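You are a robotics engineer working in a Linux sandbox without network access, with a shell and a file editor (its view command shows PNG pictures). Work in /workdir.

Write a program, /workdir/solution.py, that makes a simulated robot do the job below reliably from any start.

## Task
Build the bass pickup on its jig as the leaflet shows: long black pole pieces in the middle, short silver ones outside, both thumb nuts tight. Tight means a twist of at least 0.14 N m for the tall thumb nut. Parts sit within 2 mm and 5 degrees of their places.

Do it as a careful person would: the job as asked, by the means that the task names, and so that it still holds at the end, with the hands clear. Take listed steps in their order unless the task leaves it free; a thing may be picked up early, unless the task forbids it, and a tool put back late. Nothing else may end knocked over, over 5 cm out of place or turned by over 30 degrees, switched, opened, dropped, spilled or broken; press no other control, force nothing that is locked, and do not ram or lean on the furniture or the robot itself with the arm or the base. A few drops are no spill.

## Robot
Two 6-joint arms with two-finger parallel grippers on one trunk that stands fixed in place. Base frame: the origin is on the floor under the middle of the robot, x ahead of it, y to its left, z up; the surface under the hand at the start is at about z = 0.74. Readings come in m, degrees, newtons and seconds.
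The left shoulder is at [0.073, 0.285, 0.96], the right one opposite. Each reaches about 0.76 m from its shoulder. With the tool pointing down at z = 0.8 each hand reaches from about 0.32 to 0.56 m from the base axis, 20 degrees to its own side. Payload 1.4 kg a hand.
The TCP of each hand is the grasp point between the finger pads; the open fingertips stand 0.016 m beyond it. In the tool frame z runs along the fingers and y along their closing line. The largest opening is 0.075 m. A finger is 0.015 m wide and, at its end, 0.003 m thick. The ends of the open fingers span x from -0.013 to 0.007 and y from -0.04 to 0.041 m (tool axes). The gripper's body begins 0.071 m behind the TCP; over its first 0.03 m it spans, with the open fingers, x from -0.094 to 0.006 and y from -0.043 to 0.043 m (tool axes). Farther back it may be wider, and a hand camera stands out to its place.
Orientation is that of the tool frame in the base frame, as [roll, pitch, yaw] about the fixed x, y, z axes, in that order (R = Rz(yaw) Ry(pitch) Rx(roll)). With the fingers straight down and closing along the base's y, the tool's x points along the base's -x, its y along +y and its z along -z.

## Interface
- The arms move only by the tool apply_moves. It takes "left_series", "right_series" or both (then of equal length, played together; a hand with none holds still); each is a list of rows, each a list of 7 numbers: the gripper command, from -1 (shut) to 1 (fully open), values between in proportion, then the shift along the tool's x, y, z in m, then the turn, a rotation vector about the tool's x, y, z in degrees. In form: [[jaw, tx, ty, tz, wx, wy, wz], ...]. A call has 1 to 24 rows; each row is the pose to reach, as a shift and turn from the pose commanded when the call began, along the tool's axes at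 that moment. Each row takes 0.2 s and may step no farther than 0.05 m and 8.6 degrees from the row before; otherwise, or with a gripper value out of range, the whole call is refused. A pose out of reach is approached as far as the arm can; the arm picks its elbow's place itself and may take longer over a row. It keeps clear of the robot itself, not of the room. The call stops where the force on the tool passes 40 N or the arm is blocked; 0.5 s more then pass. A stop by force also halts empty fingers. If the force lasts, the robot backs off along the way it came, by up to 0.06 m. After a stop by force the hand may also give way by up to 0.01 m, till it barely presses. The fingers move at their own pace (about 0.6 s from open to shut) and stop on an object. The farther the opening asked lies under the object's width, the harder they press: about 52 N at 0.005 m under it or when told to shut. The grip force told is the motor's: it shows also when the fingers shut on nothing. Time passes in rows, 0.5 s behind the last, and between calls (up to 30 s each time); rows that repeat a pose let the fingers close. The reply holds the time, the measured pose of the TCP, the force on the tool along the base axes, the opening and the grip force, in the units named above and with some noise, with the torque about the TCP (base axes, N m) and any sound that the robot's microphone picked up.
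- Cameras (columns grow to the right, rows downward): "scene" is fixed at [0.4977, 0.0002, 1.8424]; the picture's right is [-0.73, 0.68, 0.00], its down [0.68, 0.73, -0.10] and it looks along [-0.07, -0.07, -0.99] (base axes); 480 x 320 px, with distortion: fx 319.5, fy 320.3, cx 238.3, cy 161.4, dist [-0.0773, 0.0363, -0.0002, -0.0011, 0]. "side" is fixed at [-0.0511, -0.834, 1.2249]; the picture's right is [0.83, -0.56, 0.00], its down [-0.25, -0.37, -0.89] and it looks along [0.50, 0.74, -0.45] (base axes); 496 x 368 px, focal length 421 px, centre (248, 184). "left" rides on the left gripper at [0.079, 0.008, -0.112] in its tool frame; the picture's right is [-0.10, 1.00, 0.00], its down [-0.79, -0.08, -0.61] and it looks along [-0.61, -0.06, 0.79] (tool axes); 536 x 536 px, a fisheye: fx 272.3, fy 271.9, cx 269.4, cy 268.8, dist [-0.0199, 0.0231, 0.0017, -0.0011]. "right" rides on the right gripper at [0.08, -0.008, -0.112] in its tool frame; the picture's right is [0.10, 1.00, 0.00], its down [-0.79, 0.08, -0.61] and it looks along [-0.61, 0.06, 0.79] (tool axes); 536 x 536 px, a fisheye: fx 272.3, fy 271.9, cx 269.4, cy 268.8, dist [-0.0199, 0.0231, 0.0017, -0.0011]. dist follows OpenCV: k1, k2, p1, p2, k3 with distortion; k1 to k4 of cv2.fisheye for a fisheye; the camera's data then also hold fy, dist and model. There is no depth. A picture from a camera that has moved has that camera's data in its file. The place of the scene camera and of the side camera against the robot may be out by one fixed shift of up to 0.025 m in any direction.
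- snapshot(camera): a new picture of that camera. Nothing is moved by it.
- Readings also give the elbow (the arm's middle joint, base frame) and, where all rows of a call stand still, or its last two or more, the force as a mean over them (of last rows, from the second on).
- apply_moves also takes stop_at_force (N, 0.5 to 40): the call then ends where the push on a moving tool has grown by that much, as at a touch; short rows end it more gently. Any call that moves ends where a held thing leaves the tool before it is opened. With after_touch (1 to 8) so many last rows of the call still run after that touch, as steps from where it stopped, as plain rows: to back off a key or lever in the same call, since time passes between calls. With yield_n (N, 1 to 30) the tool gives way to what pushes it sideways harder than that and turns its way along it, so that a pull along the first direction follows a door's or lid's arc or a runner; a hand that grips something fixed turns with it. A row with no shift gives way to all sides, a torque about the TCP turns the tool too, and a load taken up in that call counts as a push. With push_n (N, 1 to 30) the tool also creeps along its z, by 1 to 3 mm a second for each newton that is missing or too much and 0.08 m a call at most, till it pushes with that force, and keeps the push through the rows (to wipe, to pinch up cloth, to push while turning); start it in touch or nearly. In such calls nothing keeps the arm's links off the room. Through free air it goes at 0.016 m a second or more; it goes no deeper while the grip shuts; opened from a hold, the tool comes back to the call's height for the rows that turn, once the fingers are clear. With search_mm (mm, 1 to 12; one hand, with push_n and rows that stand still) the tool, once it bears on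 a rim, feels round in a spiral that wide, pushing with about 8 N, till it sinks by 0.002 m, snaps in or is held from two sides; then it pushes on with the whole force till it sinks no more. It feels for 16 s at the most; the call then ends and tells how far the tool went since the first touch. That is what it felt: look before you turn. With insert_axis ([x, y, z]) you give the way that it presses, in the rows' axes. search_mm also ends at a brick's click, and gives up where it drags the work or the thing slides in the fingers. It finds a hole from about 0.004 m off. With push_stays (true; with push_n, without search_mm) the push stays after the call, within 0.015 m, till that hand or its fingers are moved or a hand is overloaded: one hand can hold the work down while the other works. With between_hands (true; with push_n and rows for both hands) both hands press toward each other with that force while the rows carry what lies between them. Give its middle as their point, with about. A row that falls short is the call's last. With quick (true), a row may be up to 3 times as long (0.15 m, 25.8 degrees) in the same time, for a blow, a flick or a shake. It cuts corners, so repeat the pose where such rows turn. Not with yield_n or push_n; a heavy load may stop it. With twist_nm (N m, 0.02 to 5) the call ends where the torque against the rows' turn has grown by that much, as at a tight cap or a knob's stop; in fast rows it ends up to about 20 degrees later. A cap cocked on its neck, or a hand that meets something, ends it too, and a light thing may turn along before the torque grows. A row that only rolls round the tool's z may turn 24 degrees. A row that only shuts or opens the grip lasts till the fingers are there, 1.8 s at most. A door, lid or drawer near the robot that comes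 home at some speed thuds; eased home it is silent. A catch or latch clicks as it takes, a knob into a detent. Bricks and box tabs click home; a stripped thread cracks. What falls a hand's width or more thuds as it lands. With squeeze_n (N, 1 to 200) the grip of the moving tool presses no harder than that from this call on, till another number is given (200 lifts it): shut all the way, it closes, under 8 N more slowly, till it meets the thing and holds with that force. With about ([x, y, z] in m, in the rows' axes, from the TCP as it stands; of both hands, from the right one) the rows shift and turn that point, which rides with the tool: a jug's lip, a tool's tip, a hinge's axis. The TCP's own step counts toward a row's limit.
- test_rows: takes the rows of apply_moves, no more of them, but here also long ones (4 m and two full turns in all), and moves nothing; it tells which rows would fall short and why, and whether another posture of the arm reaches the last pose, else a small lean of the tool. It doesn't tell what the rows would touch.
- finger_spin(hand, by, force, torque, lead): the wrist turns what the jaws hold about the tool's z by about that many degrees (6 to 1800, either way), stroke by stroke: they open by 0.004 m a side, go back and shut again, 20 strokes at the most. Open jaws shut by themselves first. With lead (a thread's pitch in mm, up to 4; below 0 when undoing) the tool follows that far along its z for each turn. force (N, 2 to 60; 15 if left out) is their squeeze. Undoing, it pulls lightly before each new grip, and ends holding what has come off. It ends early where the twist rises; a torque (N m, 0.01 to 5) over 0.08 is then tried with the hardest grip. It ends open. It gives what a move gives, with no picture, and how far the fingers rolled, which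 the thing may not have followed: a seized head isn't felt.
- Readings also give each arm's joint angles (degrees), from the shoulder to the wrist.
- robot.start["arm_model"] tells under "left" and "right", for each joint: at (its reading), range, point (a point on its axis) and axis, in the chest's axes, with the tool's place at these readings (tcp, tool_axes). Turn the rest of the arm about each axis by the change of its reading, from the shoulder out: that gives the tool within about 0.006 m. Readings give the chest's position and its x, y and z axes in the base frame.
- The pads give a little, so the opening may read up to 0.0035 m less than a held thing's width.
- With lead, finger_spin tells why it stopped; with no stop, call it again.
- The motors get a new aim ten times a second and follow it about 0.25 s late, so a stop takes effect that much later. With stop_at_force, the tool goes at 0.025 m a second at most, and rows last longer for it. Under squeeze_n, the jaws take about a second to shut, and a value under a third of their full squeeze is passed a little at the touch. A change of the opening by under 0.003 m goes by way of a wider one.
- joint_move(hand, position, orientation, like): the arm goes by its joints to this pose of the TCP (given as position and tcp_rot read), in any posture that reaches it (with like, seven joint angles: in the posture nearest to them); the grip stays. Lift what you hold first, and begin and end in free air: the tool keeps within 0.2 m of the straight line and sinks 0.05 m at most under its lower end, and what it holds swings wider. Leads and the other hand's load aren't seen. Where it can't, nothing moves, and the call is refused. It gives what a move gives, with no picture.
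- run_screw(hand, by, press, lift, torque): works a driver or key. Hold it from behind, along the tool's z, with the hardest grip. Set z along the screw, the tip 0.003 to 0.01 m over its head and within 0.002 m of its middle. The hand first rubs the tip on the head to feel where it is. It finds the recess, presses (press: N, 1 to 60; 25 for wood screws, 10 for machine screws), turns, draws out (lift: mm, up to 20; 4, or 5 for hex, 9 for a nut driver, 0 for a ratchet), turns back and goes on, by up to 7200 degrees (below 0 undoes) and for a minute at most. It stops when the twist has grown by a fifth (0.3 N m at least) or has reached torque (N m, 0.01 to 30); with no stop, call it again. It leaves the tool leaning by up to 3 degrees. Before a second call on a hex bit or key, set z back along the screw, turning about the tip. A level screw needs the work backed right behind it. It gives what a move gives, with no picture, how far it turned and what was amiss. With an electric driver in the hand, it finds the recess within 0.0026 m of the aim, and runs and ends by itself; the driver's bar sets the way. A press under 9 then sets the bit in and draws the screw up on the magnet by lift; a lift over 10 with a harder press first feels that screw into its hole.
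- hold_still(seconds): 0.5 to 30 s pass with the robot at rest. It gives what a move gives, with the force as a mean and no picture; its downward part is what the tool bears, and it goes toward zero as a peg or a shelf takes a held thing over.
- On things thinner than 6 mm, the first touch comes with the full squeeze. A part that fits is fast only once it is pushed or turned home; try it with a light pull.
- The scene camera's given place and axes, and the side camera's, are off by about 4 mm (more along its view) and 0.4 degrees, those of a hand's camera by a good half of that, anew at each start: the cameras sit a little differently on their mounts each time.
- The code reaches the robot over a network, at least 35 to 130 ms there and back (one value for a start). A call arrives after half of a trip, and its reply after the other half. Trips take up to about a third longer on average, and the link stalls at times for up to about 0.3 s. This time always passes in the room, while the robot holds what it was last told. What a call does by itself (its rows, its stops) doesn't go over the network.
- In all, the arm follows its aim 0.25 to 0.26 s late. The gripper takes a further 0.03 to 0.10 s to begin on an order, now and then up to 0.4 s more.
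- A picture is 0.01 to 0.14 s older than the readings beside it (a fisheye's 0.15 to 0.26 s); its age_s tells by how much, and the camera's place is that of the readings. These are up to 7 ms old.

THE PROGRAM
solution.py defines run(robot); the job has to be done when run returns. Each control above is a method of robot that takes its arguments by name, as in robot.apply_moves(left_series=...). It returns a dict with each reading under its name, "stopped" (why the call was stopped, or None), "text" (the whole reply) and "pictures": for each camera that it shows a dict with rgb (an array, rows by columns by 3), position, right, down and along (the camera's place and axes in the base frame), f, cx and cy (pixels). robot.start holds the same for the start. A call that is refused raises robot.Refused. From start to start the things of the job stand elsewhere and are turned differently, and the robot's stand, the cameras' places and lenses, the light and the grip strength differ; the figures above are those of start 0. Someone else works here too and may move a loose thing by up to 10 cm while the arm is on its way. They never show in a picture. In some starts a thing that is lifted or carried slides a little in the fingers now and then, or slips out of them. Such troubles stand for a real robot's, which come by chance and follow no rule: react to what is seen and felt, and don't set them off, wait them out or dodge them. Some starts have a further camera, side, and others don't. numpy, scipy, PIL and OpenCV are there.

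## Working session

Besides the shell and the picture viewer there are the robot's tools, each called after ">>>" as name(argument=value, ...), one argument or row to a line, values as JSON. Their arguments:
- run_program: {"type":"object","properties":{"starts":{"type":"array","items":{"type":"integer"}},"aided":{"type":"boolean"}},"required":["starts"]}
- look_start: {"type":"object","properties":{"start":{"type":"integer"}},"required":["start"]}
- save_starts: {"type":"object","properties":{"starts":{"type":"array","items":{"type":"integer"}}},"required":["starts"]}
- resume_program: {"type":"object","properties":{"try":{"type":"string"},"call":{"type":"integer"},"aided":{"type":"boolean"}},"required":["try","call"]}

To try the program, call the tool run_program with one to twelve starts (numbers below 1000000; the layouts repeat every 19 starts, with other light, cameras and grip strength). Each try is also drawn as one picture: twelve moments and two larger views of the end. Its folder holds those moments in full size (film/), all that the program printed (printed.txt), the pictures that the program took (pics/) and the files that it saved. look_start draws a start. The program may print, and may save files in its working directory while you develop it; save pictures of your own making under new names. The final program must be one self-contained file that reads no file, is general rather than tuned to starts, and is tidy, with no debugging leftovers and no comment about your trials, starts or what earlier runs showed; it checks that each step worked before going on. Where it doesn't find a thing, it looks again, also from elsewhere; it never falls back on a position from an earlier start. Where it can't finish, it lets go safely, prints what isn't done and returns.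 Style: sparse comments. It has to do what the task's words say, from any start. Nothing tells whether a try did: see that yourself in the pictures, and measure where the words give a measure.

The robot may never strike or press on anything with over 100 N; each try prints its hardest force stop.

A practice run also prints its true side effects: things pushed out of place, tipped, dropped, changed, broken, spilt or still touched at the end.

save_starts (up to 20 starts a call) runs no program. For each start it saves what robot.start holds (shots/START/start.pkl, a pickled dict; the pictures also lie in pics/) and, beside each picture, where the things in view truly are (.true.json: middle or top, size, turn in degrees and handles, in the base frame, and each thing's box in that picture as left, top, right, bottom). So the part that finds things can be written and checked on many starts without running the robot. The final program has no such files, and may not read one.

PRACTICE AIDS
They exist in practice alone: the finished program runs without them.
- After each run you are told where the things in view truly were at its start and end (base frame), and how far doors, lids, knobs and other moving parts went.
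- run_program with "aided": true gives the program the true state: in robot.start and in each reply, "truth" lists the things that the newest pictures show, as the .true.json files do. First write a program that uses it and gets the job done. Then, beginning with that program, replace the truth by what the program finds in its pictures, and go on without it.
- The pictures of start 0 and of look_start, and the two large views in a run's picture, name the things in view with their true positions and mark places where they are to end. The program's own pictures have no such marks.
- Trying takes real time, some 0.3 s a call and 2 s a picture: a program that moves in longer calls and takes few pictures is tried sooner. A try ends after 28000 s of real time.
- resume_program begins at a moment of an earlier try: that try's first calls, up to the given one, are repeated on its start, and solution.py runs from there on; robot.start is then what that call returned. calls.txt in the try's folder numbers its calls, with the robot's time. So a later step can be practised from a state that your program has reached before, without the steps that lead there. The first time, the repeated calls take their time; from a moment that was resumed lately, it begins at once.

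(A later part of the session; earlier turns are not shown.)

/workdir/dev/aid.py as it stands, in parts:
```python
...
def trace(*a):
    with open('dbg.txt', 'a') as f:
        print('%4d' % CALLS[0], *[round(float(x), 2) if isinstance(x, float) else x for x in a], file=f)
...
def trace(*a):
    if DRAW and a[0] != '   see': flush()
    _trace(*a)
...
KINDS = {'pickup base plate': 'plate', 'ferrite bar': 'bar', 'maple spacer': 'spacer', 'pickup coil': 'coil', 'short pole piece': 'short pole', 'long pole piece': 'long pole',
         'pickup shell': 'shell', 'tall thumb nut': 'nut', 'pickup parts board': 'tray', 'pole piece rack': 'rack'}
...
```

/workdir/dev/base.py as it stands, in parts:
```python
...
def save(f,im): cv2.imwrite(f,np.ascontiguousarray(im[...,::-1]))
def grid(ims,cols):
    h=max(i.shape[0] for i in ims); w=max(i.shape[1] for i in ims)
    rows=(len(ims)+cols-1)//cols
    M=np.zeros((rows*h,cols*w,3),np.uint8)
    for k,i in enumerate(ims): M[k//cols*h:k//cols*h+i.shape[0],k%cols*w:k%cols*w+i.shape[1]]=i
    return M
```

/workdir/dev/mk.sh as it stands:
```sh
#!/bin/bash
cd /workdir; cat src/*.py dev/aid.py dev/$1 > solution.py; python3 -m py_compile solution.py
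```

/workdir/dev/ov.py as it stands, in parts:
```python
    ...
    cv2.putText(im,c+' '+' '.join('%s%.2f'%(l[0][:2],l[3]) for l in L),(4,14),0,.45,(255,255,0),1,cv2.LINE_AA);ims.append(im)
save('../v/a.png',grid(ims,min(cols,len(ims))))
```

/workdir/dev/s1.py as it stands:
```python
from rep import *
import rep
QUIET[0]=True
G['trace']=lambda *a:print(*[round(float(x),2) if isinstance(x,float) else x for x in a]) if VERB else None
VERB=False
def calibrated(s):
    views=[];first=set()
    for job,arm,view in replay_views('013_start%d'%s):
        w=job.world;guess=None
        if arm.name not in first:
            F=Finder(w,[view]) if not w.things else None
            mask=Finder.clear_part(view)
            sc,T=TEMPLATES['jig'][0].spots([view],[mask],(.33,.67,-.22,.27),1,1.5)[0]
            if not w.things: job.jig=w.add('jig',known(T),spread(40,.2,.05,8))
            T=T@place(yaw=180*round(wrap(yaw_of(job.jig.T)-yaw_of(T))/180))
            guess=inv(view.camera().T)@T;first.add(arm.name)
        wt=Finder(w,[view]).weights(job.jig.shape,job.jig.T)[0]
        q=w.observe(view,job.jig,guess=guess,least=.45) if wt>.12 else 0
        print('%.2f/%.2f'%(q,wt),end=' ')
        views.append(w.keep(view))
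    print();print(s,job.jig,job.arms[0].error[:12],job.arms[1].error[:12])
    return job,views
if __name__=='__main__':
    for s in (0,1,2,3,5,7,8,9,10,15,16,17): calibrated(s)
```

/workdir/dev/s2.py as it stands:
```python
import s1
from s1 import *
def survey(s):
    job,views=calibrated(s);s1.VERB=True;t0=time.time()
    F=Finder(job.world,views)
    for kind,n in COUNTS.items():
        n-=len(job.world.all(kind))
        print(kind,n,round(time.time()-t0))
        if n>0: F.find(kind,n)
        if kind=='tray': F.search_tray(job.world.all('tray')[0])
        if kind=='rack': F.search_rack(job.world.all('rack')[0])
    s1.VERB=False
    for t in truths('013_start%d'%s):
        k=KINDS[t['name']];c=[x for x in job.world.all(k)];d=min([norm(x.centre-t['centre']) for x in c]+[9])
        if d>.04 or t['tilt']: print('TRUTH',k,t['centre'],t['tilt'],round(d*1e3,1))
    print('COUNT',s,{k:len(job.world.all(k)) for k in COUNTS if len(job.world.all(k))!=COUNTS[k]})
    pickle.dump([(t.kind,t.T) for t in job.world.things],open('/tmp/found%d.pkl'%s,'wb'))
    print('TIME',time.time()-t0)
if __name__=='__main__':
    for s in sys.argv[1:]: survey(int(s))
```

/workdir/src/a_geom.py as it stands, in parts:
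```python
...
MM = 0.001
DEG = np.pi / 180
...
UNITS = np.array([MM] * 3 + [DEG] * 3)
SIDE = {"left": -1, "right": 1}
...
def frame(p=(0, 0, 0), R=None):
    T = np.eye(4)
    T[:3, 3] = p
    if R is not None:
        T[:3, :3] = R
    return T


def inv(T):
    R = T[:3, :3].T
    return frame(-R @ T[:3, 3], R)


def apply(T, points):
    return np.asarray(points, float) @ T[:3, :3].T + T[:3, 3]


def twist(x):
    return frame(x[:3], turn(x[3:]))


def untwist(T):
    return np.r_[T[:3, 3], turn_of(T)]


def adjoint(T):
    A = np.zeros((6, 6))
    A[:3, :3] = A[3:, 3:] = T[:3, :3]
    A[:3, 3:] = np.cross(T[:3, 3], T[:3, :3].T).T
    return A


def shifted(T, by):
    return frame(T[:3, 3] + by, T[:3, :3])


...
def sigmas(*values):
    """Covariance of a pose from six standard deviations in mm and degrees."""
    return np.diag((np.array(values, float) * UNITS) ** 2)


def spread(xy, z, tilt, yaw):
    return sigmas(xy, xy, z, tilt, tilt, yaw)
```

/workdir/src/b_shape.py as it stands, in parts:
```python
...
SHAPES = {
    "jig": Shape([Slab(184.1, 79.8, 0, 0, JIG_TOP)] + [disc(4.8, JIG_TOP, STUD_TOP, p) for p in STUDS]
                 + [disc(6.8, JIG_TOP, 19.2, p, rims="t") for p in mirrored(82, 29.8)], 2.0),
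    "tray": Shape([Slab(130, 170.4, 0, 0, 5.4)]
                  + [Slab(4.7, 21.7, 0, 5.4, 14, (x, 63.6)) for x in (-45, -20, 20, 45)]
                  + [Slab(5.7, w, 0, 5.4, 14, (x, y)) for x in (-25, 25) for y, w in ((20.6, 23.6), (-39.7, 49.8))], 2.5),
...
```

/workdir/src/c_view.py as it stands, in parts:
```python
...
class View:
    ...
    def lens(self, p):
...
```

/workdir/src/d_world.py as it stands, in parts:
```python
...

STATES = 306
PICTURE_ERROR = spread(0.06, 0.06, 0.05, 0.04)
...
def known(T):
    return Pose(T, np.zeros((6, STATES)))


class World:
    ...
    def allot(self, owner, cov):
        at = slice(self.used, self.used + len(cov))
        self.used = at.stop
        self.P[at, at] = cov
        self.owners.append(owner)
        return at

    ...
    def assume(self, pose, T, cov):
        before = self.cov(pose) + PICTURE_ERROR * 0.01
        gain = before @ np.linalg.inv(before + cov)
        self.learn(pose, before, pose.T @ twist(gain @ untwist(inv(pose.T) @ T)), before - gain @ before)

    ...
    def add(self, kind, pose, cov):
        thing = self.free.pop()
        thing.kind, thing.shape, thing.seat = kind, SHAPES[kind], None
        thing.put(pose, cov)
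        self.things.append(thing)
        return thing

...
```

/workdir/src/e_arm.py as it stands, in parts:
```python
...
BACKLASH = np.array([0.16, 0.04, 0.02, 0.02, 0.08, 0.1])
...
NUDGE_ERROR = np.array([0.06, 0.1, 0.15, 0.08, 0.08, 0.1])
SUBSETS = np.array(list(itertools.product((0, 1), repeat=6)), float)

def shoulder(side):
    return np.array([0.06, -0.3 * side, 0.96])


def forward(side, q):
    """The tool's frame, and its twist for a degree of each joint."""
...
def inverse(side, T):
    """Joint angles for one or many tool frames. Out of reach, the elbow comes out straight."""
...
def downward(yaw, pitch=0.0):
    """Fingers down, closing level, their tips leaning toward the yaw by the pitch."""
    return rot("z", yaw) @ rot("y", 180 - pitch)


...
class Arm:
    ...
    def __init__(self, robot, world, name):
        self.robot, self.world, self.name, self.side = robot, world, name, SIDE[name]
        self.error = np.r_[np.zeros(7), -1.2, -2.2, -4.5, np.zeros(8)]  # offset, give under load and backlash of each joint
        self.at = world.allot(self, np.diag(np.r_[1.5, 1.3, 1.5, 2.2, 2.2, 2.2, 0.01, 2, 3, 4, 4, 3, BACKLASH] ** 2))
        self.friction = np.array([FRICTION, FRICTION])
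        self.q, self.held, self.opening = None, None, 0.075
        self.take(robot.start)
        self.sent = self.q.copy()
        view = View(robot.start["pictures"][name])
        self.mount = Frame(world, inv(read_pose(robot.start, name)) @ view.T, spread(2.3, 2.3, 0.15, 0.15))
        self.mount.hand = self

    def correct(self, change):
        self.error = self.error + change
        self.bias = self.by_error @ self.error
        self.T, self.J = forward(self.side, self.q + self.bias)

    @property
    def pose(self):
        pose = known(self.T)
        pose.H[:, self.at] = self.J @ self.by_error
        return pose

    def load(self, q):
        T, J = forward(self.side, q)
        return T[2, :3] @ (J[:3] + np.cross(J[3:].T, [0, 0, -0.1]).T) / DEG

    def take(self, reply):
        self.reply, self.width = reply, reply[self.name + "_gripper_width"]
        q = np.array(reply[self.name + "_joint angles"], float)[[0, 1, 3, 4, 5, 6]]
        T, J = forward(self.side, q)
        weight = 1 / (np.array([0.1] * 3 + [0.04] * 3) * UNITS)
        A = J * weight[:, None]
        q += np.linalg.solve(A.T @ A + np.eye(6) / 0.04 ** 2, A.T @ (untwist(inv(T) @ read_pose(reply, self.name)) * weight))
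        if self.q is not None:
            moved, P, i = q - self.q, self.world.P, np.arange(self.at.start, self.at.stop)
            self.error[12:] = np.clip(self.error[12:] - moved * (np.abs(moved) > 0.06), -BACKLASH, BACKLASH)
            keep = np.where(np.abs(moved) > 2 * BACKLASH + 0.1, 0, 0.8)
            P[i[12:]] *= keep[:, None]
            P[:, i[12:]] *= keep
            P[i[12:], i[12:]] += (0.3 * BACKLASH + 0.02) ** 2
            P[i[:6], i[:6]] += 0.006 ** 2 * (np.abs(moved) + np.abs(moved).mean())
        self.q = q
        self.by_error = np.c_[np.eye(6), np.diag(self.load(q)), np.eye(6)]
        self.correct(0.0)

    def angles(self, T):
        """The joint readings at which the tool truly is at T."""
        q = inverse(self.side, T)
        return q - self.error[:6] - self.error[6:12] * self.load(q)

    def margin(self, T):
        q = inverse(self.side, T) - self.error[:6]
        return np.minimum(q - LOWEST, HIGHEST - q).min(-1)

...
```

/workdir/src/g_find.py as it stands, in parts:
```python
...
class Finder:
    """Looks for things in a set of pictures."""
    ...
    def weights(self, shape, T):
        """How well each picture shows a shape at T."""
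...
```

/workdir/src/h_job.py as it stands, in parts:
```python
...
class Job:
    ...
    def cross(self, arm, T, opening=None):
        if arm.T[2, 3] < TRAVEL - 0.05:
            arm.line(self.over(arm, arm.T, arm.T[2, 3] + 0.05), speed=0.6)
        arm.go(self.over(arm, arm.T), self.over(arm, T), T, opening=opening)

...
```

```bash
cd /workdir/dev; cat > s5.py <<'E'
from rep import *
from scipy.optimize import least_squares
def load(side,q):
    T,J=forward(side,q);return T[2,:3]@(J[:3]+np.cross(J[3:].T,[0,0,-.1]).T)/DEG
D=[]
for s in (0,1,2,3,5,8,10,15,16,17,7,9):
    o=pickle.load(open('/tmp/cams%d.pkl'%s,'rb'))
    for h in SIDE: D.append((s,h,[v for v in o if v[0]==h and np.sqrt(np.trace(v[-1][:3,:3]))<2.3e-3]))
def solve(h,V,model,prior):
    side=SIDE[h];M=V[0][3]
    W=[np.linalg.inv(np.linalg.cholesky(v[-1]+spread(.4,.4,.08,.08))) for v in V]
    def res(x,raw=False):
        r=[untwist(inv(v[5])@model(side,v[1]+v[2],x[6:])@M@twist(x[:6]*UNITS)) for v in V]
        if raw: return np.array(r)/UNITS
        return np.r_[np.concatenate([w@a for w,a in zip(W,r)]),x[:6]/np.array([.6,.6,.8,.15,.15,.15]),x[6:]/prior]
    f=least_squares(res,np.zeros(6+len(prior)));return f.x,res(f.x,True),2*f.cost,f
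def m0(side,q,x): return forward(side,q+x[:6]+x[6:12]*load(side,q))[0]
def m1(side,q,x): return m0(side,q,x)@twist(x[12:18]*UNITS)
def m2(side,q,x): return forward(side,q+x[:6]+x[6:12]*load(side,q)+x[12:18]*(q-[0,40,80,50,90,0])/57.3)[0]
def m3(side,q,x): T=m0(side,q,x);S=frame(shoulder(side));return S@twist(x[12:18]*UNITS)@inv(S)@T
p0=np.array([1.5,1.5,1.5,2.5,2.5,2.5,.01,2,3,6,4,3])
if __name__=='__main__':
  for name,m,p in (('base',m0,p0),('tool',m1,np.r_[p0,3,3,3,2,2,2]),('slope',m2,np.r_[p0,[1.5]*6]),('stand',m3,np.r_[p0,3,3,3,.7,.7,.01])):
    R=[solve(h,V,m,p) for s,h,V in D]
    X=np.array([r[0] for r in R]);print(name,'chi',np.median([r[2] for r in R]).round(1),np.array([r[2] for r in R]).round(0))
    print(' res',np.sqrt(np.mean(np.vstack([r[1] for r in R[:20]])**2,0)));print(' mean',X[:20].mean(0));print(' std ',X[:20].std(0))
    if name=='base':
        for (s,h,V),r in list(zip(D,R))[:20]:
            e=np.array([untwist(inv(forward(SIDE[h],v[1])[0])@v[5]@inv(v[3]))/UNITS for v in V])
            print(s,h[0],r[0][6:].round(1),'tcp err',e.mean(0).round(1))
E
python3 s5.py
```

```text
base chi 406.1 [ 543.  310.  266.  414.  278.   94.  422.  143.  263. 1244.  431. 1413.  388.  398.  439. 1181.  580.  140.  223.   74.  417.  267.  655. 1222.]
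 res [2.86 1.68 1.07 0.23 0.29 0.23]
 mean [ 0.07  0.32 -0.43  0.03 -0.   -0.02 -0.23  0.05 -0.57  0.54 -0.09 -0.45 -0.   -0.68 -0.73 -5.81  1.17  0.  ]
 std  [0.71 0.66 1.34 0.21 0.16 0.1  0.47 2.06 1.48 3.36 1.2  1.81 0.   0.97 8.95 4.66 5.32 0.19]
0 l [ -0.1  -2.6   1.5  -3.6  -1.2   0.8  -0.   -1.1 -10.1  -0.5  -3.3   0.2] tcp err [-0.3 -1.2 -0.7  1.1 -1.9 -1.2]
0 r [ 0.3  0.3 -0.4  0.9  1.2 -3.4 -0.  -0.6  1.6 -7.   1.8  0. ] tcp err [-0.5 -2.6  1.1  0.9  0.6 -3.8]
1 l [ 0.5 -0.4 -0.2  0.2  1.  -3.6 -0.  -1.6  0.5 -5.7  0.3  0. ] tcp err [-0.9  1.8  0.1 -0.8 -0.4  4. ]
1 r [-0.1 -3.2  2.  -2.9 -0.7 -0.9 -0.  -2.9 -6.  -6.4 -2.5  0.2] tcp err [-1.3 -0.1 -0.1 -0.7 -1.7 -0.6]
2 l [-0.6 -0.  -1.5  1.7  0.   2.6 -0.  -1.7 -1.1 -3.1 13.6 -0.2] tcp err [ 1.1  1.6 -0.2  0.   0.6 -3.2]
2 r [-0.  -0.4 -0.1 -0.5 -0.4 -1.7  0.  -0.6 -1.8 -5.5 -0.4  0.2] tcp err [-1.3 -0.7 -0.1 -0.2 -0.6 -1.6]
3 l [ -0.6   1.7  -1.3   3.6  -1.2  -3.9  -0.   -1.3  11.2 -10.8  -3.9  -0.1] tcp err [0.7 2.8 0.6 1.  1.8 3.4]
3 r [-1.  -1.1 -0.1 -1.7 -2.2 -0.3  0.  -0.3 -8.1 -0.8  0.2 -0.2] tcp err [-0.5  0.1 -0.6 -2.3 -1.1  0.6]
5 l [ 0.8 -0.4 -0.1 -0.1  2.  -0.1  0.  -1.1  0.5 -7.2 -6.9  0.2] tcp err [-0.8  0.3 -0.5 -1.8 -0.9  0.7]
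5 r [ -0.6   3.8  -3.3   5.6   0.3  -2.8  -0.    1.    9.4 -10.2   6.4  -0.3] tcp err [ 2.6 -4.9  0.6  0.3  3.2 -2.4]
8 l [ -0.    2.   -1.2   3.3   1.2   0.    0.    0.   10.5 -13.8  12.5  -0.1] tcp err [ 1.3  2.6 -0.8 -0.9  1.8 -0.2]
8 r [ -0.2  -3.4   2.1  -7.6  -2.2  -1.6  -0.    1.3 -25.5   4.3  -0.6   0.4] tcp err [-1.9  1.8 -0.  -2.  -3.3 -1.3]
10 l [ -1.    1.3  -1.5   3.9  -0.8   1.4   0.   -1.4   8.1 -10.4   4.6  -0.2] tcp err [ 2.3  2.6 -0.5  0.6  1.9 -2.3]
10 r [  0.1  -2.3   0.6  -3.2  -0.5   0.7   0.   -0.9 -11.3   0.9  -3.1   0.1] tcp err [-1.5  1.3 -1.6 -0.8 -1.7  0.8]
15 l [-0.6  1.5 -1.8  2.9 -0.1  0.6 -0.  -0.5  3.3 -5.3 -1.6 -0.1] tcp err [ 1.6  2.2  0.6  0.1  1.6 -1.1]
15 r [ -0.1   3.5  -2.6   5.8   2.3   0.5  -0.    0.   12.2 -14.4   0.2  -0.3] tcp err [ 3.3 -5.   0.3  2.2  2.9  0.3]
16 l [ 0.  -2.3  1.3 -3.  -0.6  1.5 -0.  -1.4 -7.9 -1.8 -2.5  0.3] tcp err [-1.9 -1.5 -0.4  0.6 -1.9 -1.7]
16 r [-0.5  1.8 -2.1  2.6  0.4  0.6 -0.   0.4  0.9 -6.4  3.4 -0.2] tcp err [ 0.4 -3.2  1.   0.4  1.2  1.2]
17 l [-0.8  1.7 -2.   2.6 -0.4 -0.8 -0.   0.2  1.8 -6.7  8.4  0. ] tcp err [ 2.9  3.7  0.2  0.8  1.9 -0. ]
17 r [-0.1 -0.4 -0.6  0.2  0.2  1.3 -0.  -0.9 -2.9 -5.4 -2.9 -0.1] tcp err [-0.6  0.  -0.2  0.2 -0.   1.4]
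tool chi 392.9 [ 517.  303.  262.  403.  273.   91.  412.  131.  254. 1225.  407. 1171.  383.  353.  430. 1153.  565.  134.  200.   71.  407.  245.  616. 1092.]
 res [2.81 1.5  1.02 0.21 0.29 0.23]
 mean [-0.    0.08 -0.13 -0.01  0.   -0.   -0.23 -0.13  0.07 -0.08 -0.06 -0.22  0.   -0.97 -0.56 -4.89  0.38  0.   -0.33 -0.01 -2.61  0.02  0.1  -0.12]
 std  [0.05 0.19 0.28 0.03 0.01 0.   0.47 2.25 2.66 4.29 1.19 1.2  0.   0.98 7.91 6.24 5.24 0.2  1.69 1.1  5.98 0.21 0.32 0.74]
slope chi 281.5 [275. 258. 222. 291. 229.  62. 288. 100. 224. 715. 324. 748. 305. 215. 329. 595. 378. 104. 185.  63. 313. 167. 634. 623.]
 res [1.63 1.52 0.97 0.22 0.25 0.35]
 mean [ 0.03  0.28 -0.27  0.08  0.   -0.01 -0.21  0.37 -0.55  0.25 -0.11 -0.46  0.    0.3  -0.51 -7.56  3.55 -0.05 -0.06  0.28 -0.17  0.84  1.39  0.09]
 std  [0.34 0.53 0.84 0.2  0.15 0.1  0.48 1.39 2.32 3.67 1.17 1.81 0.   3.1  4.45 8.28 5.38 0.47 0.68 0.71 1.38 1.38 1.82 0.12]
stand chi 49.5 [ 59. 102.  35.  88.  35.  34.  32.  35.  46.  84.  55.  75.  57.  96.  45. 122.  50.  26.  20.  42.  49.  37. 452. 470.]
 res [0.88 0.83 0.6  0.18 0.16 0.12]
 mean [ 0.07 -0.03 -0.22  0.01  0.01 -0.   -0.2   0.56 -0.58  0.75 -0.44 -0.44  0.   -0.59 -0.75 -6.45 -1.05 -0.04  0.68 -0.4  -1.44  0.05 -0.73  0.  ]
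 std  [0.17 0.24 0.38 0.09 0.07 0.07 0.32 0.66 0.46 2.04 1.25 1.92 0.   0.63 1.27 1.63 2.14 0.07 7.45 2.05 1.81 0.2  0.26 0.  ]
```

```bash
cd /workdir/dev; cat > s6.py <<'E'
from s5 import *
def mshift(side,q,x): return shifted(m0(side,q,x),x[12:15]*MM)
def mtcp(side,q,x):
    T,J=forward(side,q+x[:6]+x[6:12]*load(side,q));return T@twist(np.r_[0,0,0,J[3:,3:]@x[12:15]])
def mboth(side,q,x): return shifted(mtcp(side,q,x),x[15:18]*MM)
def mslope(side,q,x): return shifted(forward(side,q+x[:6]+x[6:12]*load(side,q)+x[15:21]*(q-[0,40,80,50,90,0])/57.3)[0],x[12:15]*MM)
def mtool(side,q,x): return mshift(side,q,x)@twist(x[15:21]*UNITS)
def mtilt(side,q,x): S=frame(shoulder(side));return S@twist(np.r_[x[12:17],0]*UNITS)@inv(S)@m0(side,q,x)
def mlink(side,q,x):
    L=list(G['LINKS']);G['LINKS']=[np.add(L[0],[x[15]*MM,0,0]),np.add(L[1],[0,0,x[16]*MM]),np.add(L[2],[x[17]*MM,0,0]),*L[3:]];T=mshift(side,q,x);G['LINKS']=L;return T
for name,m,p in (('shift',mshift,np.r_[p0,12,12,6]),('tcp',mtcp,np.r_[p0,3,3,3]),('both',mboth,np.r_[p0,3,3,3,12,12,6]),('slope',mslope,np.r_[p0,12,12,6,[.7]*6]),('tool',mtool,np.r_[p0,12,12,6,2,2,2,1,1,1]),('tilt',mtilt,np.r_[p0,12,12,6,.7,.7]),('link',mlink,np.r_[p0,12,12,6,3,3,3])):
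    R=[solve(h,V,m,p) for s,h,V in D[:20]]
    X=np.array([r[0] for r in R])[:,6:];print(name,'chi',np.median([r[2] for r in R]).round(1),np.mean([r[2] for r in R]).round(1))
    print(' res',np.sqrt(np.mean(np.vstack([r[1] for r in R])**2,0)));print(' mean',X.mean(0));print(' std ',X.std(0))
    if name=='shift':
        for (s,h,V),x in zip(D,X): print(s,h[0],x[:6].round(1),x[7:11].round(1),x[12:].round(1))
E
python3 s6.py
```

```text
shift chi 138.9 134.9
 res [1.1  0.98 0.86 0.21 0.27 0.21]
 mean [-0.18 -0.26 -0.62  0.72 -0.13 -0.42  0.   -0.87 -1.46 -5.29  1.22 -0.01  1.13 -0.4  -1.16]
 std  [0.33 0.51 0.64 2.13 1.21 1.93 0.   0.66 1.82 1.83 3.92 0.07 7.79 2.2  3.39]
0 l [-0.4 -0.7 -0.  -1.7 -1.3  0.6] [-1.7  0.8 -5.8  8.4] [-9.1  2.   0.4]
0 r [ 0.3 -1.4 -0.4  1.7  1.3 -3.6] [-1.9 -0.2 -4.1  3.4] [ 3.9  2.7 -6.9]
1 l [ 0.1 -0.7 -0.6  0.6  1.1 -4. ] [-1.7 -0.8 -4.7  3.8] [-1.1 -4.5 -2.1]
1 r [-0.4 -1.1  0.8 -2.2 -0.7 -1.1] [-1.6 -0.9 -9.9 -1.8] [-6.9 -0.3  2.6]
2 l [-0.2 -0.6  0.1  0.2 -0.1  2.9] [-1.5 -4.7 -2.4  7.2] [5.2 2.  4.2]
2 r [-0.2 -0.  -0.6  0.1 -0.3 -1.8] [-0.8  0.9 -6.4  0.5] [-2.3  0.8 -0.9]
3 l [-0.6  0.2 -1.   2.5 -1.2 -4. ] [-0.4 -1.2 -3.8 -1.7] [ 6.9 -2.6 -2.1]
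3 r [-0.8 -0.3 -0.3 -1.4 -2.3 -0.1] [-1.  -2.5 -2.8  0.3] [-2.4 -3.1  1.8]
5 l [ 0.5  0.1 -0.6 -0.2  2.1 -0.3] [-0.5 -0.7 -6.8 -3. ] [-2.9 -2.2  1. ]
5 r [-0.1 -0.7 -0.5  3.8  0.  -2.4] [-0.6 -5.1 -5.4 -1.1] [15.9  1.8 -4.7]
8 l [-0.   0.3 -0.5  2.1  1.1  0. ] [ 0.8 -1.  -8.3  8. ] [ 7.1 -1.8 -0.8]
8 r [-0.5 -0.1 -2.  -2.3 -2.2 -1.8] [-0.2 -2.9 -4.5  2.1] [-15.2  -3.9  -5.5]
10 l [-0.5 -0.  -0.7  2.9 -0.9  1.8] [-1.2  0.6 -6.4  2.1] [ 6.5  1.8 -1.1]
10 r [-0.1 -0.2 -0.5 -2.1 -0.6  0.6] [-0.5 -2.9 -4.5 -0.7] [-7.5 -2.7  3. ]
15 l [-0.4  0.4 -0.9  2.2 -0.2  0.7] [-0.5 -1.7 -3.1 -5.5] [ 6.6  0.2 -0.4]
15 r [ 0.4  0.2 -2.1  5.3  2.2  0.8] [-0.2 -2.8 -4.6 -0.9] [13.8  1.5 -9.2]
16 l [-0.2 -0.2 -0.  -1.6 -0.5  1.4] [-1.5  2.4 -7.4 -2. ] [-8.4  1.9  2.1]
16 r [-0.1  0.3 -1.5  2.5  0.4  0.9] [-0.6 -1.6 -3.9  2.3] [ 5.1 -0.4 -3.6]
17 l [-0.5  0.3 -0.5  1.7 -0.6 -0.6] [-0.4 -1.7 -6.   6.7] [5.7 0.7 1.2]
17 r [ 0.1 -0.9 -0.6  0.4  0.2  1.5] [-1.3 -3.1 -5.  -3.6] [ 1.7 -1.7 -2.2]
tcp chi 328.4 391.3
 res [2.79 1.3  0.94 0.21 0.27 0.21]
 mean [-0.34 -0.01 -0.6   0.46 -0.38 -0.22 -0.   -0.65 -1.25 -5.87  1.07 -0.02  0.12  0.3  -0.36]
 std  [0.37 0.99 1.4  1.36 1.39 1.91 0.   0.92 2.04 4.15 5.78 0.2  1.27 0.77 1.35]
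both chi 124.4 125.2
 res [1.11 0.88 0.89 0.21 0.27 0.2 ]
 mean [-0.3  -0.15 -0.52  0.68 -0.61 -0.48  0.   -0.74 -1.27 -5.68  0.8  -0.01 -0.07  0.51 -0.08  1.32 -0.19 -0.58]
 std  [0.34 0.7  0.49 2.24 1.34 1.68 0.   0.88 1.59 2.69 3.77 0.07 0.41 0.53 0.57 7.85 2.4  2.42]
slope chi 122.8 124.8
 res [1.11 0.95 0.85 0.2  0.27 0.19]
 mean [-0.19  0.05 -0.32  0.35 -0.15 -0.42  0.    0.27 -1.23 -4.95  2.01  0.02  1.44 -0.4  -0.59  0.05  0.23 -0.27  0.27  0.53  0.05]
 std  [0.34 0.6  0.58 2.25 1.21 1.93 0.   1.04 1.93 2.66 3.91 0.08 7.84 2.21 3.34 0.1  0.35 0.34 0.5  0.61 0.08]
tool chi 134.7 129.9
 res [1.1  0.96 0.87 0.2  0.27 0.21]
 mean [-0.18 -0.19 -0.6   0.69 -0.11 -0.33  0.   -0.8  -1.4  -5.36  1.54 -0.01  1.12 -0.38 -0.98  0.31 -0.01 -0.28  0.   -0.03 -0.04]
 std  [0.32 0.58 0.57 2.05 1.2  1.7  0.   0.71 1.79 2.03 3.95 0.07 7.81 2.22 3.71 0.79 0.43 1.   0.17 0.29 0.26]
tilt chi 43.3 49.9
 res [0.89 0.84 0.59 0.18 0.16 0.12]
 mean [-0.2   0.49 -0.65  0.87 -0.44 -0.44  0.   -0.68 -0.61 -6.28 -1.02 -0.04  0.74 -0.4  -2.08  0.05 -0.73]
 std  [0.32 0.59 0.52 2.12 1.25 1.92 0.   0.57 1.23 1.54 2.12 0.07 7.65 2.12 2.77 0.2  0.26]
link chi 137.4 128.8
 res [1.13 0.93 0.85 0.21 0.27 0.2 ]
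 mean [-0.19 -0.04 -0.69  0.66 -0.13 -0.42  0.   -0.76 -1.24 -5.5   1.2  -0.    1.28 -0.24 -0.32 -1.05  0.07  0.26]
 std  [0.32 0.49 0.56 2.07 1.2  1.93 0.   0.52 1.6  2.21 4.04 0.07 7.87 2.27 2.27 1.59 1.24 1.21]
```

```bash
cd /workdir/dev; cat > s7.py <<'E'
from s5 import *
def mtilt(side,q,x): S=frame(shoulder(side));return S@twist(np.r_[x[12:17],0]*UNITS)@inv(S)@m0(side,q,x)
p=np.r_[1,1,1,3,3,3,.01,1,2,6,3,1,15,15,10,.5,1.]
R=[solve(h,V,mtilt,p) for s,h,V in D[:20]];X=np.array([r[0] for r in R])[:,6:]
for (s,h,V),x,r in zip(D,X,R): print(s,h[0],x[:6].round(1),x[7:11].round(1),x[12:].round(1),round(r[2]))
print(X.mean(0),X.std(0))
for pos,yaw,pitch in (((.3,.2,.8),0,0),((.4,.15,.8),0,0),((.4,.3,.8),0,0),((.4,.15,.9),0,0),((.3,.15,.95),0,0),((.5,.15,.8),0,0),((.45,0,.8),0,0),((.45,0,.8),-90,0),((.45,.5,.76),0,0),((.65,.3,.76),0,40)):
    E=[]
    for (s,h,V),x in zip(D,X):
        m=-SIDE[h];T=frame(np.array(pos)*[1,m,1],downward(yaw*m,pitch));q=inverse(SIDE[h],T);E.append((mtilt(SIDE[h],q,x)[:3,3]-T[:3,3])*1e3*[1,m,1])
    print(pos,yaw,pitch,np.mean(E,0),np.std(E,0))
E
python3 s7.py
```

```text
0 l [-0.4  0.  -0.3 -1.7 -1.6  0.6] [-0.7  0.2 -5.8  1. ] [-9.6  2.  -0.3  0.2 -0.5] 49
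0 r [ 0.2 -0.2 -0.4  1.5  0.8 -3.6] [-1.5 -0.3 -5.6  1.6] [ 3.2  2.1 -6.3 -0.  -1. ] 98
1 l [ 0.1  0.4 -0.7  0.5  0.7 -4. ] [-1.  -0.4 -5.7 -0.6] [-1.4 -3.9 -2.4  0.  -0.8] 32
1 r [-0.4 -0.   0.4 -2.1 -0.9 -1.1] [-1.2 -0.9 -9.9 -2.1] [-7.5 -0.7  1.9  0.1 -0.8] 83
2 l [-0.2  0.3  0.   0.7 -0.5  2.9] [-1.  -1.3 -5.5  1.4] [ 3.9  2.3  1.5  0.2 -0.8] 33
2 r [-0.2  0.5 -0.6  0.  -0.5 -1.8] [-0.5  0.4 -6.8 -0.4] [-2.5  0.5 -0.9  0.  -0.5] 34
3 l [-0.6  0.8 -0.9  2.7 -1.5 -4. ] [-0.6 -0.4 -5.4 -1.7] [ 7.1 -2.2 -3.2  0.1 -0.8] 25
3 r [-0.8  0.1 -0.2 -1.1 -2.8 -0.1] [-0.8 -0.9 -4.2  0.5] [-2.7 -3.1  1.1 -0.4 -0.5] 34
5 l [ 0.5  1.  -0.7  0.1  1.7 -0.3] [-0.3  0.5 -7.1 -3. ] [-3.7 -1.7 -1.2  0.  -1. ] 45
5 r [-0.1  0.4 -0.3  4.2  0.  -2.4] [-0.4 -1.8 -8.4 -0.1] [14.9  1.2 -5.9  0.4 -0.7] 58
8 l [-0.1  1.4 -0.6  2.7  0.9 -0.1] [ 0.4  0.7 -8.9  0.7] [ 6.9 -1.8 -3.4 -0.1 -1.2] 49
8 r [-0.5 -0.1 -1.5 -2.4 -2.8 -1.8] [-0.6 -1.2 -5.4 -0.3] [-15.2  -4.   -5.7  -0.5  -0.4] 48
10 l [-0.5  0.9 -0.8  2.9 -1.2  1.8] [-0.8  0.8 -7.4 -1.3] [ 6.4  2.2 -1.7 -0.  -0.8] 52
10 r [-0.1  0.1 -0.4 -2.  -0.7  0.6] [-0.5 -1.6 -5.6 -1.5] [-7.8 -3.   3.   0.  -0.3] 89
15 l [-0.4  0.9 -0.7  2.4 -0.6  0.7] [-0.8 -0.4 -4.6 -3.9] [ 6.3  0.3 -2.   0.1 -0.9] 42
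15 r [ 0.3  1.3 -1.6  5.2  2.   0.7] [-0.3 -0.2 -8.2 -1.2] [12.5  1.4 -9.   0.2 -1. ] 101
16 l [-0.3  0.6 -0.4 -1.8 -1.1  1.3] [-0.9  0.1 -6.  -2.5] [-8.4  1.8  1.8  0.3 -0.8] 43
16 r [-0.1  0.9 -1.3  2.6  0.1  0.9] [-0.4 -0.3 -5.3  0.4] [ 5.1 -1.  -4.3  0.  -0.6] 23
17 l [-0.4  1.2 -0.5  2.3 -1.1 -0.6] [-0.2  0.3 -6.8  0.4] [ 6.2  1.2 -1.7  0.2 -1.1] 16
17 r [ 0.1 -0.3 -0.5  0.5  0.2  1.5] [-1.  -1.6 -6.7 -2.8] [ 1.1 -1.9 -1.9  0.2 -0.3] 43
[-0.2   0.52 -0.59  0.87 -0.44 -0.44  0.   -0.66 -0.41 -6.46 -0.78 -0.    0.74 -0.42 -2.03  0.05 -0.74] [0.32 0.5  0.47 2.18 1.25 1.92 0.   0.4  0.78 1.44 1.52 0.01 7.67 2.13 3.05 0.2  0.26]
(0.3, 0.2, 0.8) 0 0 [2.21 0.74 0.3 ] [1.12 2.97 1.27]
(0.4, 0.15, 0.8) 0 0 [1.66 1.39 0.05] [0.84 3.09 1.05]
(0.4, 0.3, 0.8) 0 0 [1.82 0.78 0.49] [1.15 0.51 1.04]
(0.4, 0.15, 0.9) 0 0 [0.87 1.12 0.25] [0.71 3.19 0.89]
(0.3, 0.15, 0.95) 0 0 [0.57 0.66 0.44] [1.26 4.18 1.04]
(0.5, 0.15, 0.8) 0 0 [ 0.79  1.89 -0.17] [0.56 2.51 0.88]
(0.45, 0, 0.8) 0 0 [ 0.73  2.92 -1.33] [1.45 4.81 1.18]
(0.45, 0, 0.8) -90 0 [ 1.08  2.8  -1.77] [2.72 5.66 1.51]
(0.45, 0.5, 0.76) 0 0 [ 1.17  0.11 -0.4 ] [0.93 4.23 1.24]
(0.65, 0.3, 0.76) 0 40 [-1.53  1.64 -2.38] [1.13 1.48 6.26]
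```

```bash
cd /workdir; python3 - <<'E'
s=open('src/e_arm.py').read()
a=s.index("        self.error = np.r_[");b=s.index("        self.friction = ")
s=s[:a]+'''        self.error = ARM_ERRORS[0].copy()
        self.at = world.allot(self, np.diag(ARM_ERRORS[1] ** 2))
'''+s[b:]
s=s.replace('''        self.take(robot.start)
        self.sent''','''        ahead = frame((0.43, -0.3 * self.side, 0.8), downward(0))
        self.locate(inverse(self.side, ahead))
        world.assume(self.pose, ahead, sigmas(1.6, 1.2, 1.4, 99, 99, 99))
        self.q = None
        self.take(robot.start)
        self.sent''')
a=s.index("    def correct(self, change):");b=s.index("    def load(self")
s=s[:a]+'''    def correct(self, change):
        self.error = self.error + change
        self.locate(self.q)

    def locate(self, q):
        self.q = q
        by_error = np.c_[np.eye(6), np.diag(self.load(q)), np.eye(6)]
        at_shoulder = frame(shoulder(self.side))
        self.base = at_shoulder @ twist(self.error[18:] * UNITS) @ inv(at_shoulder)
        T, self.J = forward(self.side, q + by_error @ self.error[:18])
        self.T = self.base @ T
        self.pose = known(self.T)
        self.pose.H[:, self.at] = np.c_[self.J @ by_error, adjoint(inv(T) @ at_shoulder) * UNITS]

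'''+s[b:]
s=s.replace('''        self.q = q
        self.by_error = np.c_[np.eye(6), np.diag(self.load(q)), np.eye(6)]
        self.correct(0.0)
''','''        self.locate(q)
''')
s=s.replace("self.error[12:]","self.error[12:18]").replace("i[12:]","i[12:18]")
s=s.replace('''        q = inverse(self.side, T)
        return q -''','''        q = inverse(self.side, inv(self.base) @ T)
        return q -''')
s=s.replace("q = inverse(self.side, T) - self.error[:6]\n","q = inverse(self.side, inv(self.base) @ T) - self.error[:6]\n")
s=s.replace("SUBSETS =",'''# What to expect, and how surely: each joint's offset, its give under load and its backlash, then the shoulder's pose.
ARM_ERRORS = np.array([np.r_[0, 0.5, -0.6, 0.5, 0, 0, 0, -0.7, -0.5, -6.4, -1, 0, np.zeros(10), -0.74, 0],
                       np.r_[0.5, 0.6, 0.6, 2.4, 1.7, 2.4, 0.01, 0.5, 1, 1.7, 2, 1, BACKLASH, 20, 20, 20, 0.25, 0.3, 0.01]])
SUBSETS =''')
open('src/e_arm.py','w').write(s)
s=open('src/d_world.py').read().replace("STATES = 306","STATES = 312");open('src/d_world.py','w').write(s)
s=open('dev/s1.py').read().replace("spread(40,.2,.05,8)","spread(40,.3,.05,8)");open('dev/s1.py','w').write(s)
s=open('dev/s2.py').read().replace("        k=KINDS[t['name']];","        if t['name'] not in KINDS: continue\n        k=KINDS[t['name']];").replace("d>.04","d>.004");open('dev/s2.py','w').write(s)
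E
cd dev; ./mk.sh d1.py; python3 s1.py | cut -c1-110
```

```text
0.76/0.25 0.70/0.69 0.66/0.45 0.77/0.12 0.00/0.00 0.00/0.06 0.00/0.00 0.81/0.40 0.71/1.01 0.78/0.72 0.82/0.69 
0 jig(498,-80,-0.0,90,0.0) [-0.59  0.39 -0.71 -1.49 -1.88  0.38  0.   -0.33  0.12 -5.47 -1.49 -0.  ] [ 0.11  0
0.79/0.33 0.65/0.93 0.78/0.77 0.00/0.00 0.00/0.00 0.00/0.10 0.00/0.00 0.72/0.43 0.64/0.98 0.77/0.82 0.69/0.31 
1 jig(447,-30,-0.0,90,0.0) [ 0.2   0.39 -0.68  0.75  0.49 -3.67  0.   -0.75 -0.52 -6.24 -1.22 -0.  ] [-0.12  0
0.75/0.25 0.68/0.83 0.73/0.59 0.80/0.21 0.00/0.00 0.00/0.08 0.00/0.00 0.78/0.38 0.71/0.91 0.80/0.82 0.74/0.46 
2 jig(498,-30,-0.1,90,0.0) [-0.37  0.82 -0.69  1.23 -0.66  2.74  0.   -0.71 -0.3  -6.07 -0.05  0.  ] [-0.26  0
0.81/0.31 0.70/0.93 0.78/0.79 0.77/0.73 0.00/0.10 0.00/0.10 0.82/0.16 0.76/0.12 0.68/0.51 0.00/0.11 0.00/0.00 
3 jig(549,120,-0.0,90,0.0) [-0.85  0.54 -0.72  2.91 -1.43 -4.07 -0.   -0.68 -0.36 -6.23 -0.24 -0.  ] [-0.99  0
0.71/0.35 0.66/0.93 0.76/0.70 0.00/0.00 0.00/0.00 0.00/0.09 0.00/0.00 0.72/0.44 0.63/0.94 0.75/0.88 0.70/0.31 
5 jig(449,-30,-0.0,90,0.0) [ 0.27  0.51 -0.65  0.21  1.76 -0.28 -0.   -0.69 -0.41 -6.08 -1.17 -0.  ] [  0.19  
0.75/0.50 0.71/1.02 0.76/0.74 0.71/0.51 0.00/0.00 0.76/0.24 0.69/0.28 0.78/0.25 0.75/0.76 0.00/0.00 0.00/0.00 
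7 jig(448,120,-0.1,90,0.0) [ 0.23  0.95 -0.55 -1.3   1.33  0.19  0.   -0.84 -0.63 -6.33 -1.83  0.  ] [ 0.2   1
0.72/0.23 0.62/0.75 0.82/0.29 0.00/0.00 0.00/0.08 0.00/0.00 0.78/0.26 0.72/0.72 0.76/0.67 0.81/0.45 0.00/0.00 
8 jig(549,-30,-0.1,90,0.0) [-0.04  0.77 -0.2   2.42  0.93 -0.16  0.   -0.14 -0.45 -7.53 -0.83  0.  ] [-0.73  0
0.79/0.37 0.66/0.97 0.78/0.78 0.78/0.65 0.00/0.00 0.81/0.18 0.00/0.00 0.74/0.22 0.72/0.71 0.72/0.47 0.70/0.13 
9 jig(500,70,-0.1,90,0.0) [-0.07  0.87 -0.61  2.95 -0.24  1.33  0.   -0.65 -0.63 -7.44  0.17  0.01] [-0.63  0.
0.78/0.31 0.67/0.93 0.79/0.74 0.85/0.41 0.00/0.00 0.80/0.15 0.00/0.00 0.65/0.30 0.64/0.78 0.71/0.75 0.72/0.24 
10 jig(499,20,-0.1,90,0.0) [-0.36  0.57 -0.84  2.75 -1.23  1.73 -0.   -0.74 -0.37 -6.36 -0.25  0.  ] [-0.44  0
0.82/0.41 0.70/0.99 0.82/0.81 0.83/0.25 0.00/0.00 0.80/0.17 0.00/0.00 0.70/0.37 0.66/0.85 0.80/0.93 0.00/0.00 
15 jig(448,20,-0.1,90,0.0) [-0.05  0.62 -0.64  2.44 -0.63  0.62  0.   -0.68 -0.29 -5.79 -1.8   0.  ] [ 0.83  1
0.77/0.45 0.63/0.95 0.76/0.79 0.74/0.26 0.00/0.00 0.77/0.15 0.00/0.00 0.71/0.36 0.66/0.96 0.77/0.74 0.00/0.00 
16 jig(447,19,-0.0,90,0.0) [-0.14  0.86 -0.36 -1.99 -0.94  1.38  0.   -0.75 -0.3  -5.64 -1.    0.  ] [ 0.09  0
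0.75/0.25 0.63/0.87 0.00/0.00 0.00/0.00 0.00/0.07 0.00/0.00 0.75/0.48 0.62/0.94 0.77/0.92 0.69/0.42 0.00/0.00 
17 jig(448,-80,-0.0,90,0.0) [-0.25  0.97 -0.46  2.6  -0.98 -0.51  0.   -0.79 -0.57 -6.5  -0.46  0.  ] [-0.1   
```

```bash
cd /workdir; sed -i 's/world.assume(self.pose, ahead, sigmas(1.6, 1.2, 1.4/world.assume(self.pose, shifted(ahead, [1.5 * MM, 0, 0]), sigmas(1.4, 1.2, 1.4/' src/e_arm.py; cd dev; ./mk.sh d1.py; sed -i "s/        if kind=='rack': F/        if kind=='rack' and job.world.all('rack'): F/" s2.py;  (python3 s2.py 0 1 2 3 5 7 > /tmp/sa.txt 2>&1 &  python3 s2.py 8 9 10 15 16 17 > /tmp/sb.txt 2>&1; wait); cat /tmp/sa.txt /tmp/sb.txt | grep -E "TRUTH|COUNT|Error|line"; cat /tmp/sa.txt /tmp/sb.txt | grep found | sed 's/(.*) / /' | awk '{k=$2 $3; v=$NF; if($3!="pole")k=$2; a[k]=a[k]" "v} END{for(k in a)print k,a[k]}'
```

```text
TRUTH plate [0.33, -0.014, 0.757] 7 1.7
TRUTH short pole [0.405, -0.171, 0.752] 0 132.3
COUNT 0 {'short pole': 3}
COUNT 1 {}
TRUTH plate [0.36, 0.251, 0.759] 17 2.1
TRUTH bar [0.387, 0.016, 0.743] 0 9000.0
TRUTH coil [0.34, 0.265, 0.746] 0 150.3
TRUTH long pole [0.384, -0.277, 0.759] 0 45.0
COUNT 2 {'coil': 1, 'bar': 0, 'long pole': 3}
COUNT 3 {}
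TRUTH bar [0.556, -0.078, 0.743] 0 9000.0
TRUTH long pole [0.373, -0.052, 0.754] 0 162.8
COUNT 5 {'bar': 0, 'long pole': 3}
TRUTH bar [0.316, 0.37, 0.743] 0 9000.0
TRUTH coil [0.718, 0.471, 0.746] 0 527.8
TRUTH short pole [0.328, 0.056, 0.757] 0 60.5
TRUTH long pole [0.338, -0.034, 0.759] 0 45.8
TRUTH short pole [0.365, 0.03, 0.757] 0 45.3
COUNT 7 {'coil': 1, 'bar': 0, 'long pole': 3, 'short pole': 2}
TRUTH bar [0.621, 0.228, 0.757] 15 9000.0
TRUTH long pole [0.675, -0.022, 0.754] 0 263.4
COUNT 8 {'bar': 0}
TRUTH bar [0.426, 0.195, 0.743] 0 9000.0
TRUTH long pole [0.385, -0.089, 0.759] 0 45.0
COUNT 9 {'bar': 0, 'long pole': 3}
TRUTH bar [0.371, 0.289, 0.743] 0 9000.0
TRUTH coil [0.341, -0.009, 0.747] 0 303.4
TRUTH short pole [0.412, -0.144, 0.757] 0 9000.0
TRUTH long pole [0.408, -0.173, 0.759] 0 9000.0
TRUTH long pole [0.4, -0.233, 0.759] 0 9000.0
TRUTH short pole [0.404, -0.203, 0.757] 0 9000.0
TRUTH short pole [0.442, -0.178, 0.757] 0 9000.0
TRUTH long pole [0.446, -0.148, 0.759] 0 9000.0
TRUTH long pole [0.438, -0.208, 0.759] 0 9000.0
TRUTH short pole [0.434, -0.237, 0.757] 0 9000.0
COUNT 10 {'rack': 0, 'coil': 1, 'bar': 0, 'long pole': 0, 'short pole': 0}
TRUTH short pole [0.306, -0.165, 0.745] 90 69.6
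COUNT 15 {'short pole': 3}
TRUTH plate [0.636, 0.289, 0.763] 21 9000.0
TRUTH coil [0.615, 0.369, 0.746] 0 384.1
TRUTH short pole [0.479, -0.159, 0.757] 0 45.7
COUNT 16 {'plate': 0, 'coil': 1, 'short pole': 3}
TRUTH plate [0.599, 0.046, 0.753] 8 1.1
TRUTH bar [0.559, -0.11, 0.743] 0 9000.0
TRUTH short pole [0.415, -0.242, 0.757] 0 46.8
COUNT 17 {'nut': 1, 'bar': 0, 'short pole': 3}
spacer  0.79 0.77 0.57 0.57 0.61 0.7 0.72 0.73 0.63 0.68 0.53 0.47 0.65 0.67 0.65 0.63 0.66 0.64 0.72 0.7 0.55 0.58 0.59 0.56
nut  0.72 0.52 0.66 0.54 0.66 0.58 0.75 0.7 0.69 0.64 0.66 0.64 0.73 0.71 0.7 0.59 0.62 0.54 0.68 0.64 0.63 0.53 0.53
plate  0.7 0.69 0.62 0.72 0.67 0.53 0.73 0.73 0.7 0.68 0.55
shell  0.63 0.59 0.67 0.72 0.56 0.72 0.76 0.71 0.61 0.72 0.59 0.54
shortpole  0.5 0.49 0.52 0.55 0.6 0.46 0.51 0.58 0.59 0.69 0.56 0.6 0.59 0.53 0.5 0.55 0.56 0.61 0.55 0.49 0.5 0.57 0.58 0.53 0.59 0.53 0.54 0.56 0.5 0.48 0.45 0.49 0.56 0.53 0.48 0.5 0.48 0.48
longpole  0.65 0.69 0.67 0.64 0.58 0.5 0.52 0.55 0.59 0.7 0.55 0.6 0.62 0.68 0.57 0.57 0.63 0.64 0.61 0.61 0.57 0.62 0.6 0.65 0.51 0.57 0.53 0.51 0.63 0.61 0.59 0.49 0.55 0.59 0.62 0.55 0.55 0.59 0.51 0.65
coil  0.66 0.6 0.66 0.61 0.69 0.72 0.69 0.6 0.57 0.56 0.65 0.57 0.72 0.66 0.6 0.73 0.69 0.61 0.65 0.6
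rack  0.73 0.51 0.62 0.67 0.61 0.53 0.66 0.58 0.6 0.54 0.51
bar  0.58 0.62 0.65 0.63 0.58
tray  0.66 0.63 0.58 0.67 0.56 0.52 0.62 0.65 0.63 0.67 0.51 0.53
```

```bash
cd /workdir/dev; cat /tmp/sa.txt /tmp/sb.txt | awk '/ jig\(/{s=$1} /^bar /{p=1} /^long pole/{p=0} p&&/spot/{sc=$2} p&&/rate/{print s,sc,$2,$3,$4,$5,substr($6,1,5),substr($7,1,5)}' | awk '{if(c[$1]++<2)print}'; cat > s8.py <<'E'
import s1
from s1 import *
from base import grid,save
rows=[]
for s,p in ((2,(.387,.016,.743)),(5,(.556,-.078,.743)),(9,(.426,.195,.743)),(0,(.405,-.171,.752)),(15,(.306,-.165,.745)),(16,(.636,.289,.763)),(10,(.42,-.19,.75))):
    job,views=calibrated(s);F=Finder(job.world,views);w=F.weights(SHAPES['bar'],frame(p))
    for k in np.argsort(-w)[:4]:
        v=views[k];u=v.lens(apply(inv(v.camera().T),p));im=cv2.getRectSubPix(v.rgb.astype(np.uint8),(130,100),tuple(map(float,u)));im=cv2.resize(im,None,fx=2,fy=2,interpolation=cv2.INTER_CUBIC)
        cv2.putText(im,'%d %d %.2f'%(s,k,w[k]),(2,12),0,.45,(255,255,0));rows.append(im)
save('../v/a.png',grid(rows,4))
E
python3 s8.py >/dev/null
```

```text
0 0.61 bar(606,-28,-0.3,54,0.1) 0.58 False True -0.29 -0.03
0 0.61 bar(607,-28,-1.1,54,0.4) 0.61 False True -0.30 -0.03
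1 0.65 bar(651,277,-0.2,136,0.1) 0.62 False True -0.26 -0.02
1 0.65 bar(651,277,-0.7,136,0.7) 0.64 False True -0.26 -0.02
2 0.57 bar(409,634,0.0,-0,0.1) 0.36 False True -0.42 0.928
2 0.57 bar(410,628,10.1,2,38.2) 0.7 False False -0.50 0.916
3 0.56 bar(743,145,0.0,88,0.1) 0.35 False True 0.199 0.040
3 0.56 bar(746,144,-3.9,80,8.1) 0.36 False False 0.184 0.030
5 0.56 bar(485,636,-0.0,0,0.0) 0.38 False True -0.67 0.604
5 0.56 bar(483,620,20.4,-0,36.0) 0.64 False False -0.77 0.579
7 0.55 bar(638,86,-0.1,82,0.2) 0.38 False True 0.148 0.045
7 0.55 bar(640,85,-4.4,78,6.4) 0.33 False False 0.126 0.044
8 0.6 bar(415,637,0.0,0,0.1) 0.41 False True -0.64 0.620
8 0.6 bar(415,627,12.4,-1,37.9) 0.64 False False -0.75 0.494
9 0.55 bar(720,-87,0.0,92,0.0) 0.31 False True 0.191 0.054
9 0.55 bar(720,-82,-0.6,93,3.3) 0.36 False True 0.169 0.066
10 0.57 bar(726,-53,-0.0,92,0.1) 0.37 False True 0.188 0.040
10 0.57 bar(728,-50,-2.4,99,10.7) 0.47 False False 0.174 0.039
15 0.54 bar(311,45,-0.2,129,0.0) 0.63 False True -0.26 -0.02
15 0.51 bar(713,-69,-0.0,92,0.2) 0.36 False True 0.170 0.043
16 0.55 bar(703,-35,0.0,90,0.1) 0.33 False True 0.171 0.058
16 0.55 bar(703,-37,-0.1,90,9.6) 0.42 False True 0.168 0.051
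17 0.6 bar(674,-374,0.0,90,0.0) 0.46 False True 0.187 0.048
17 0.6 bar(679,-374,-4.7,90,1.7) 0.48 False False 0.179 0.047
```

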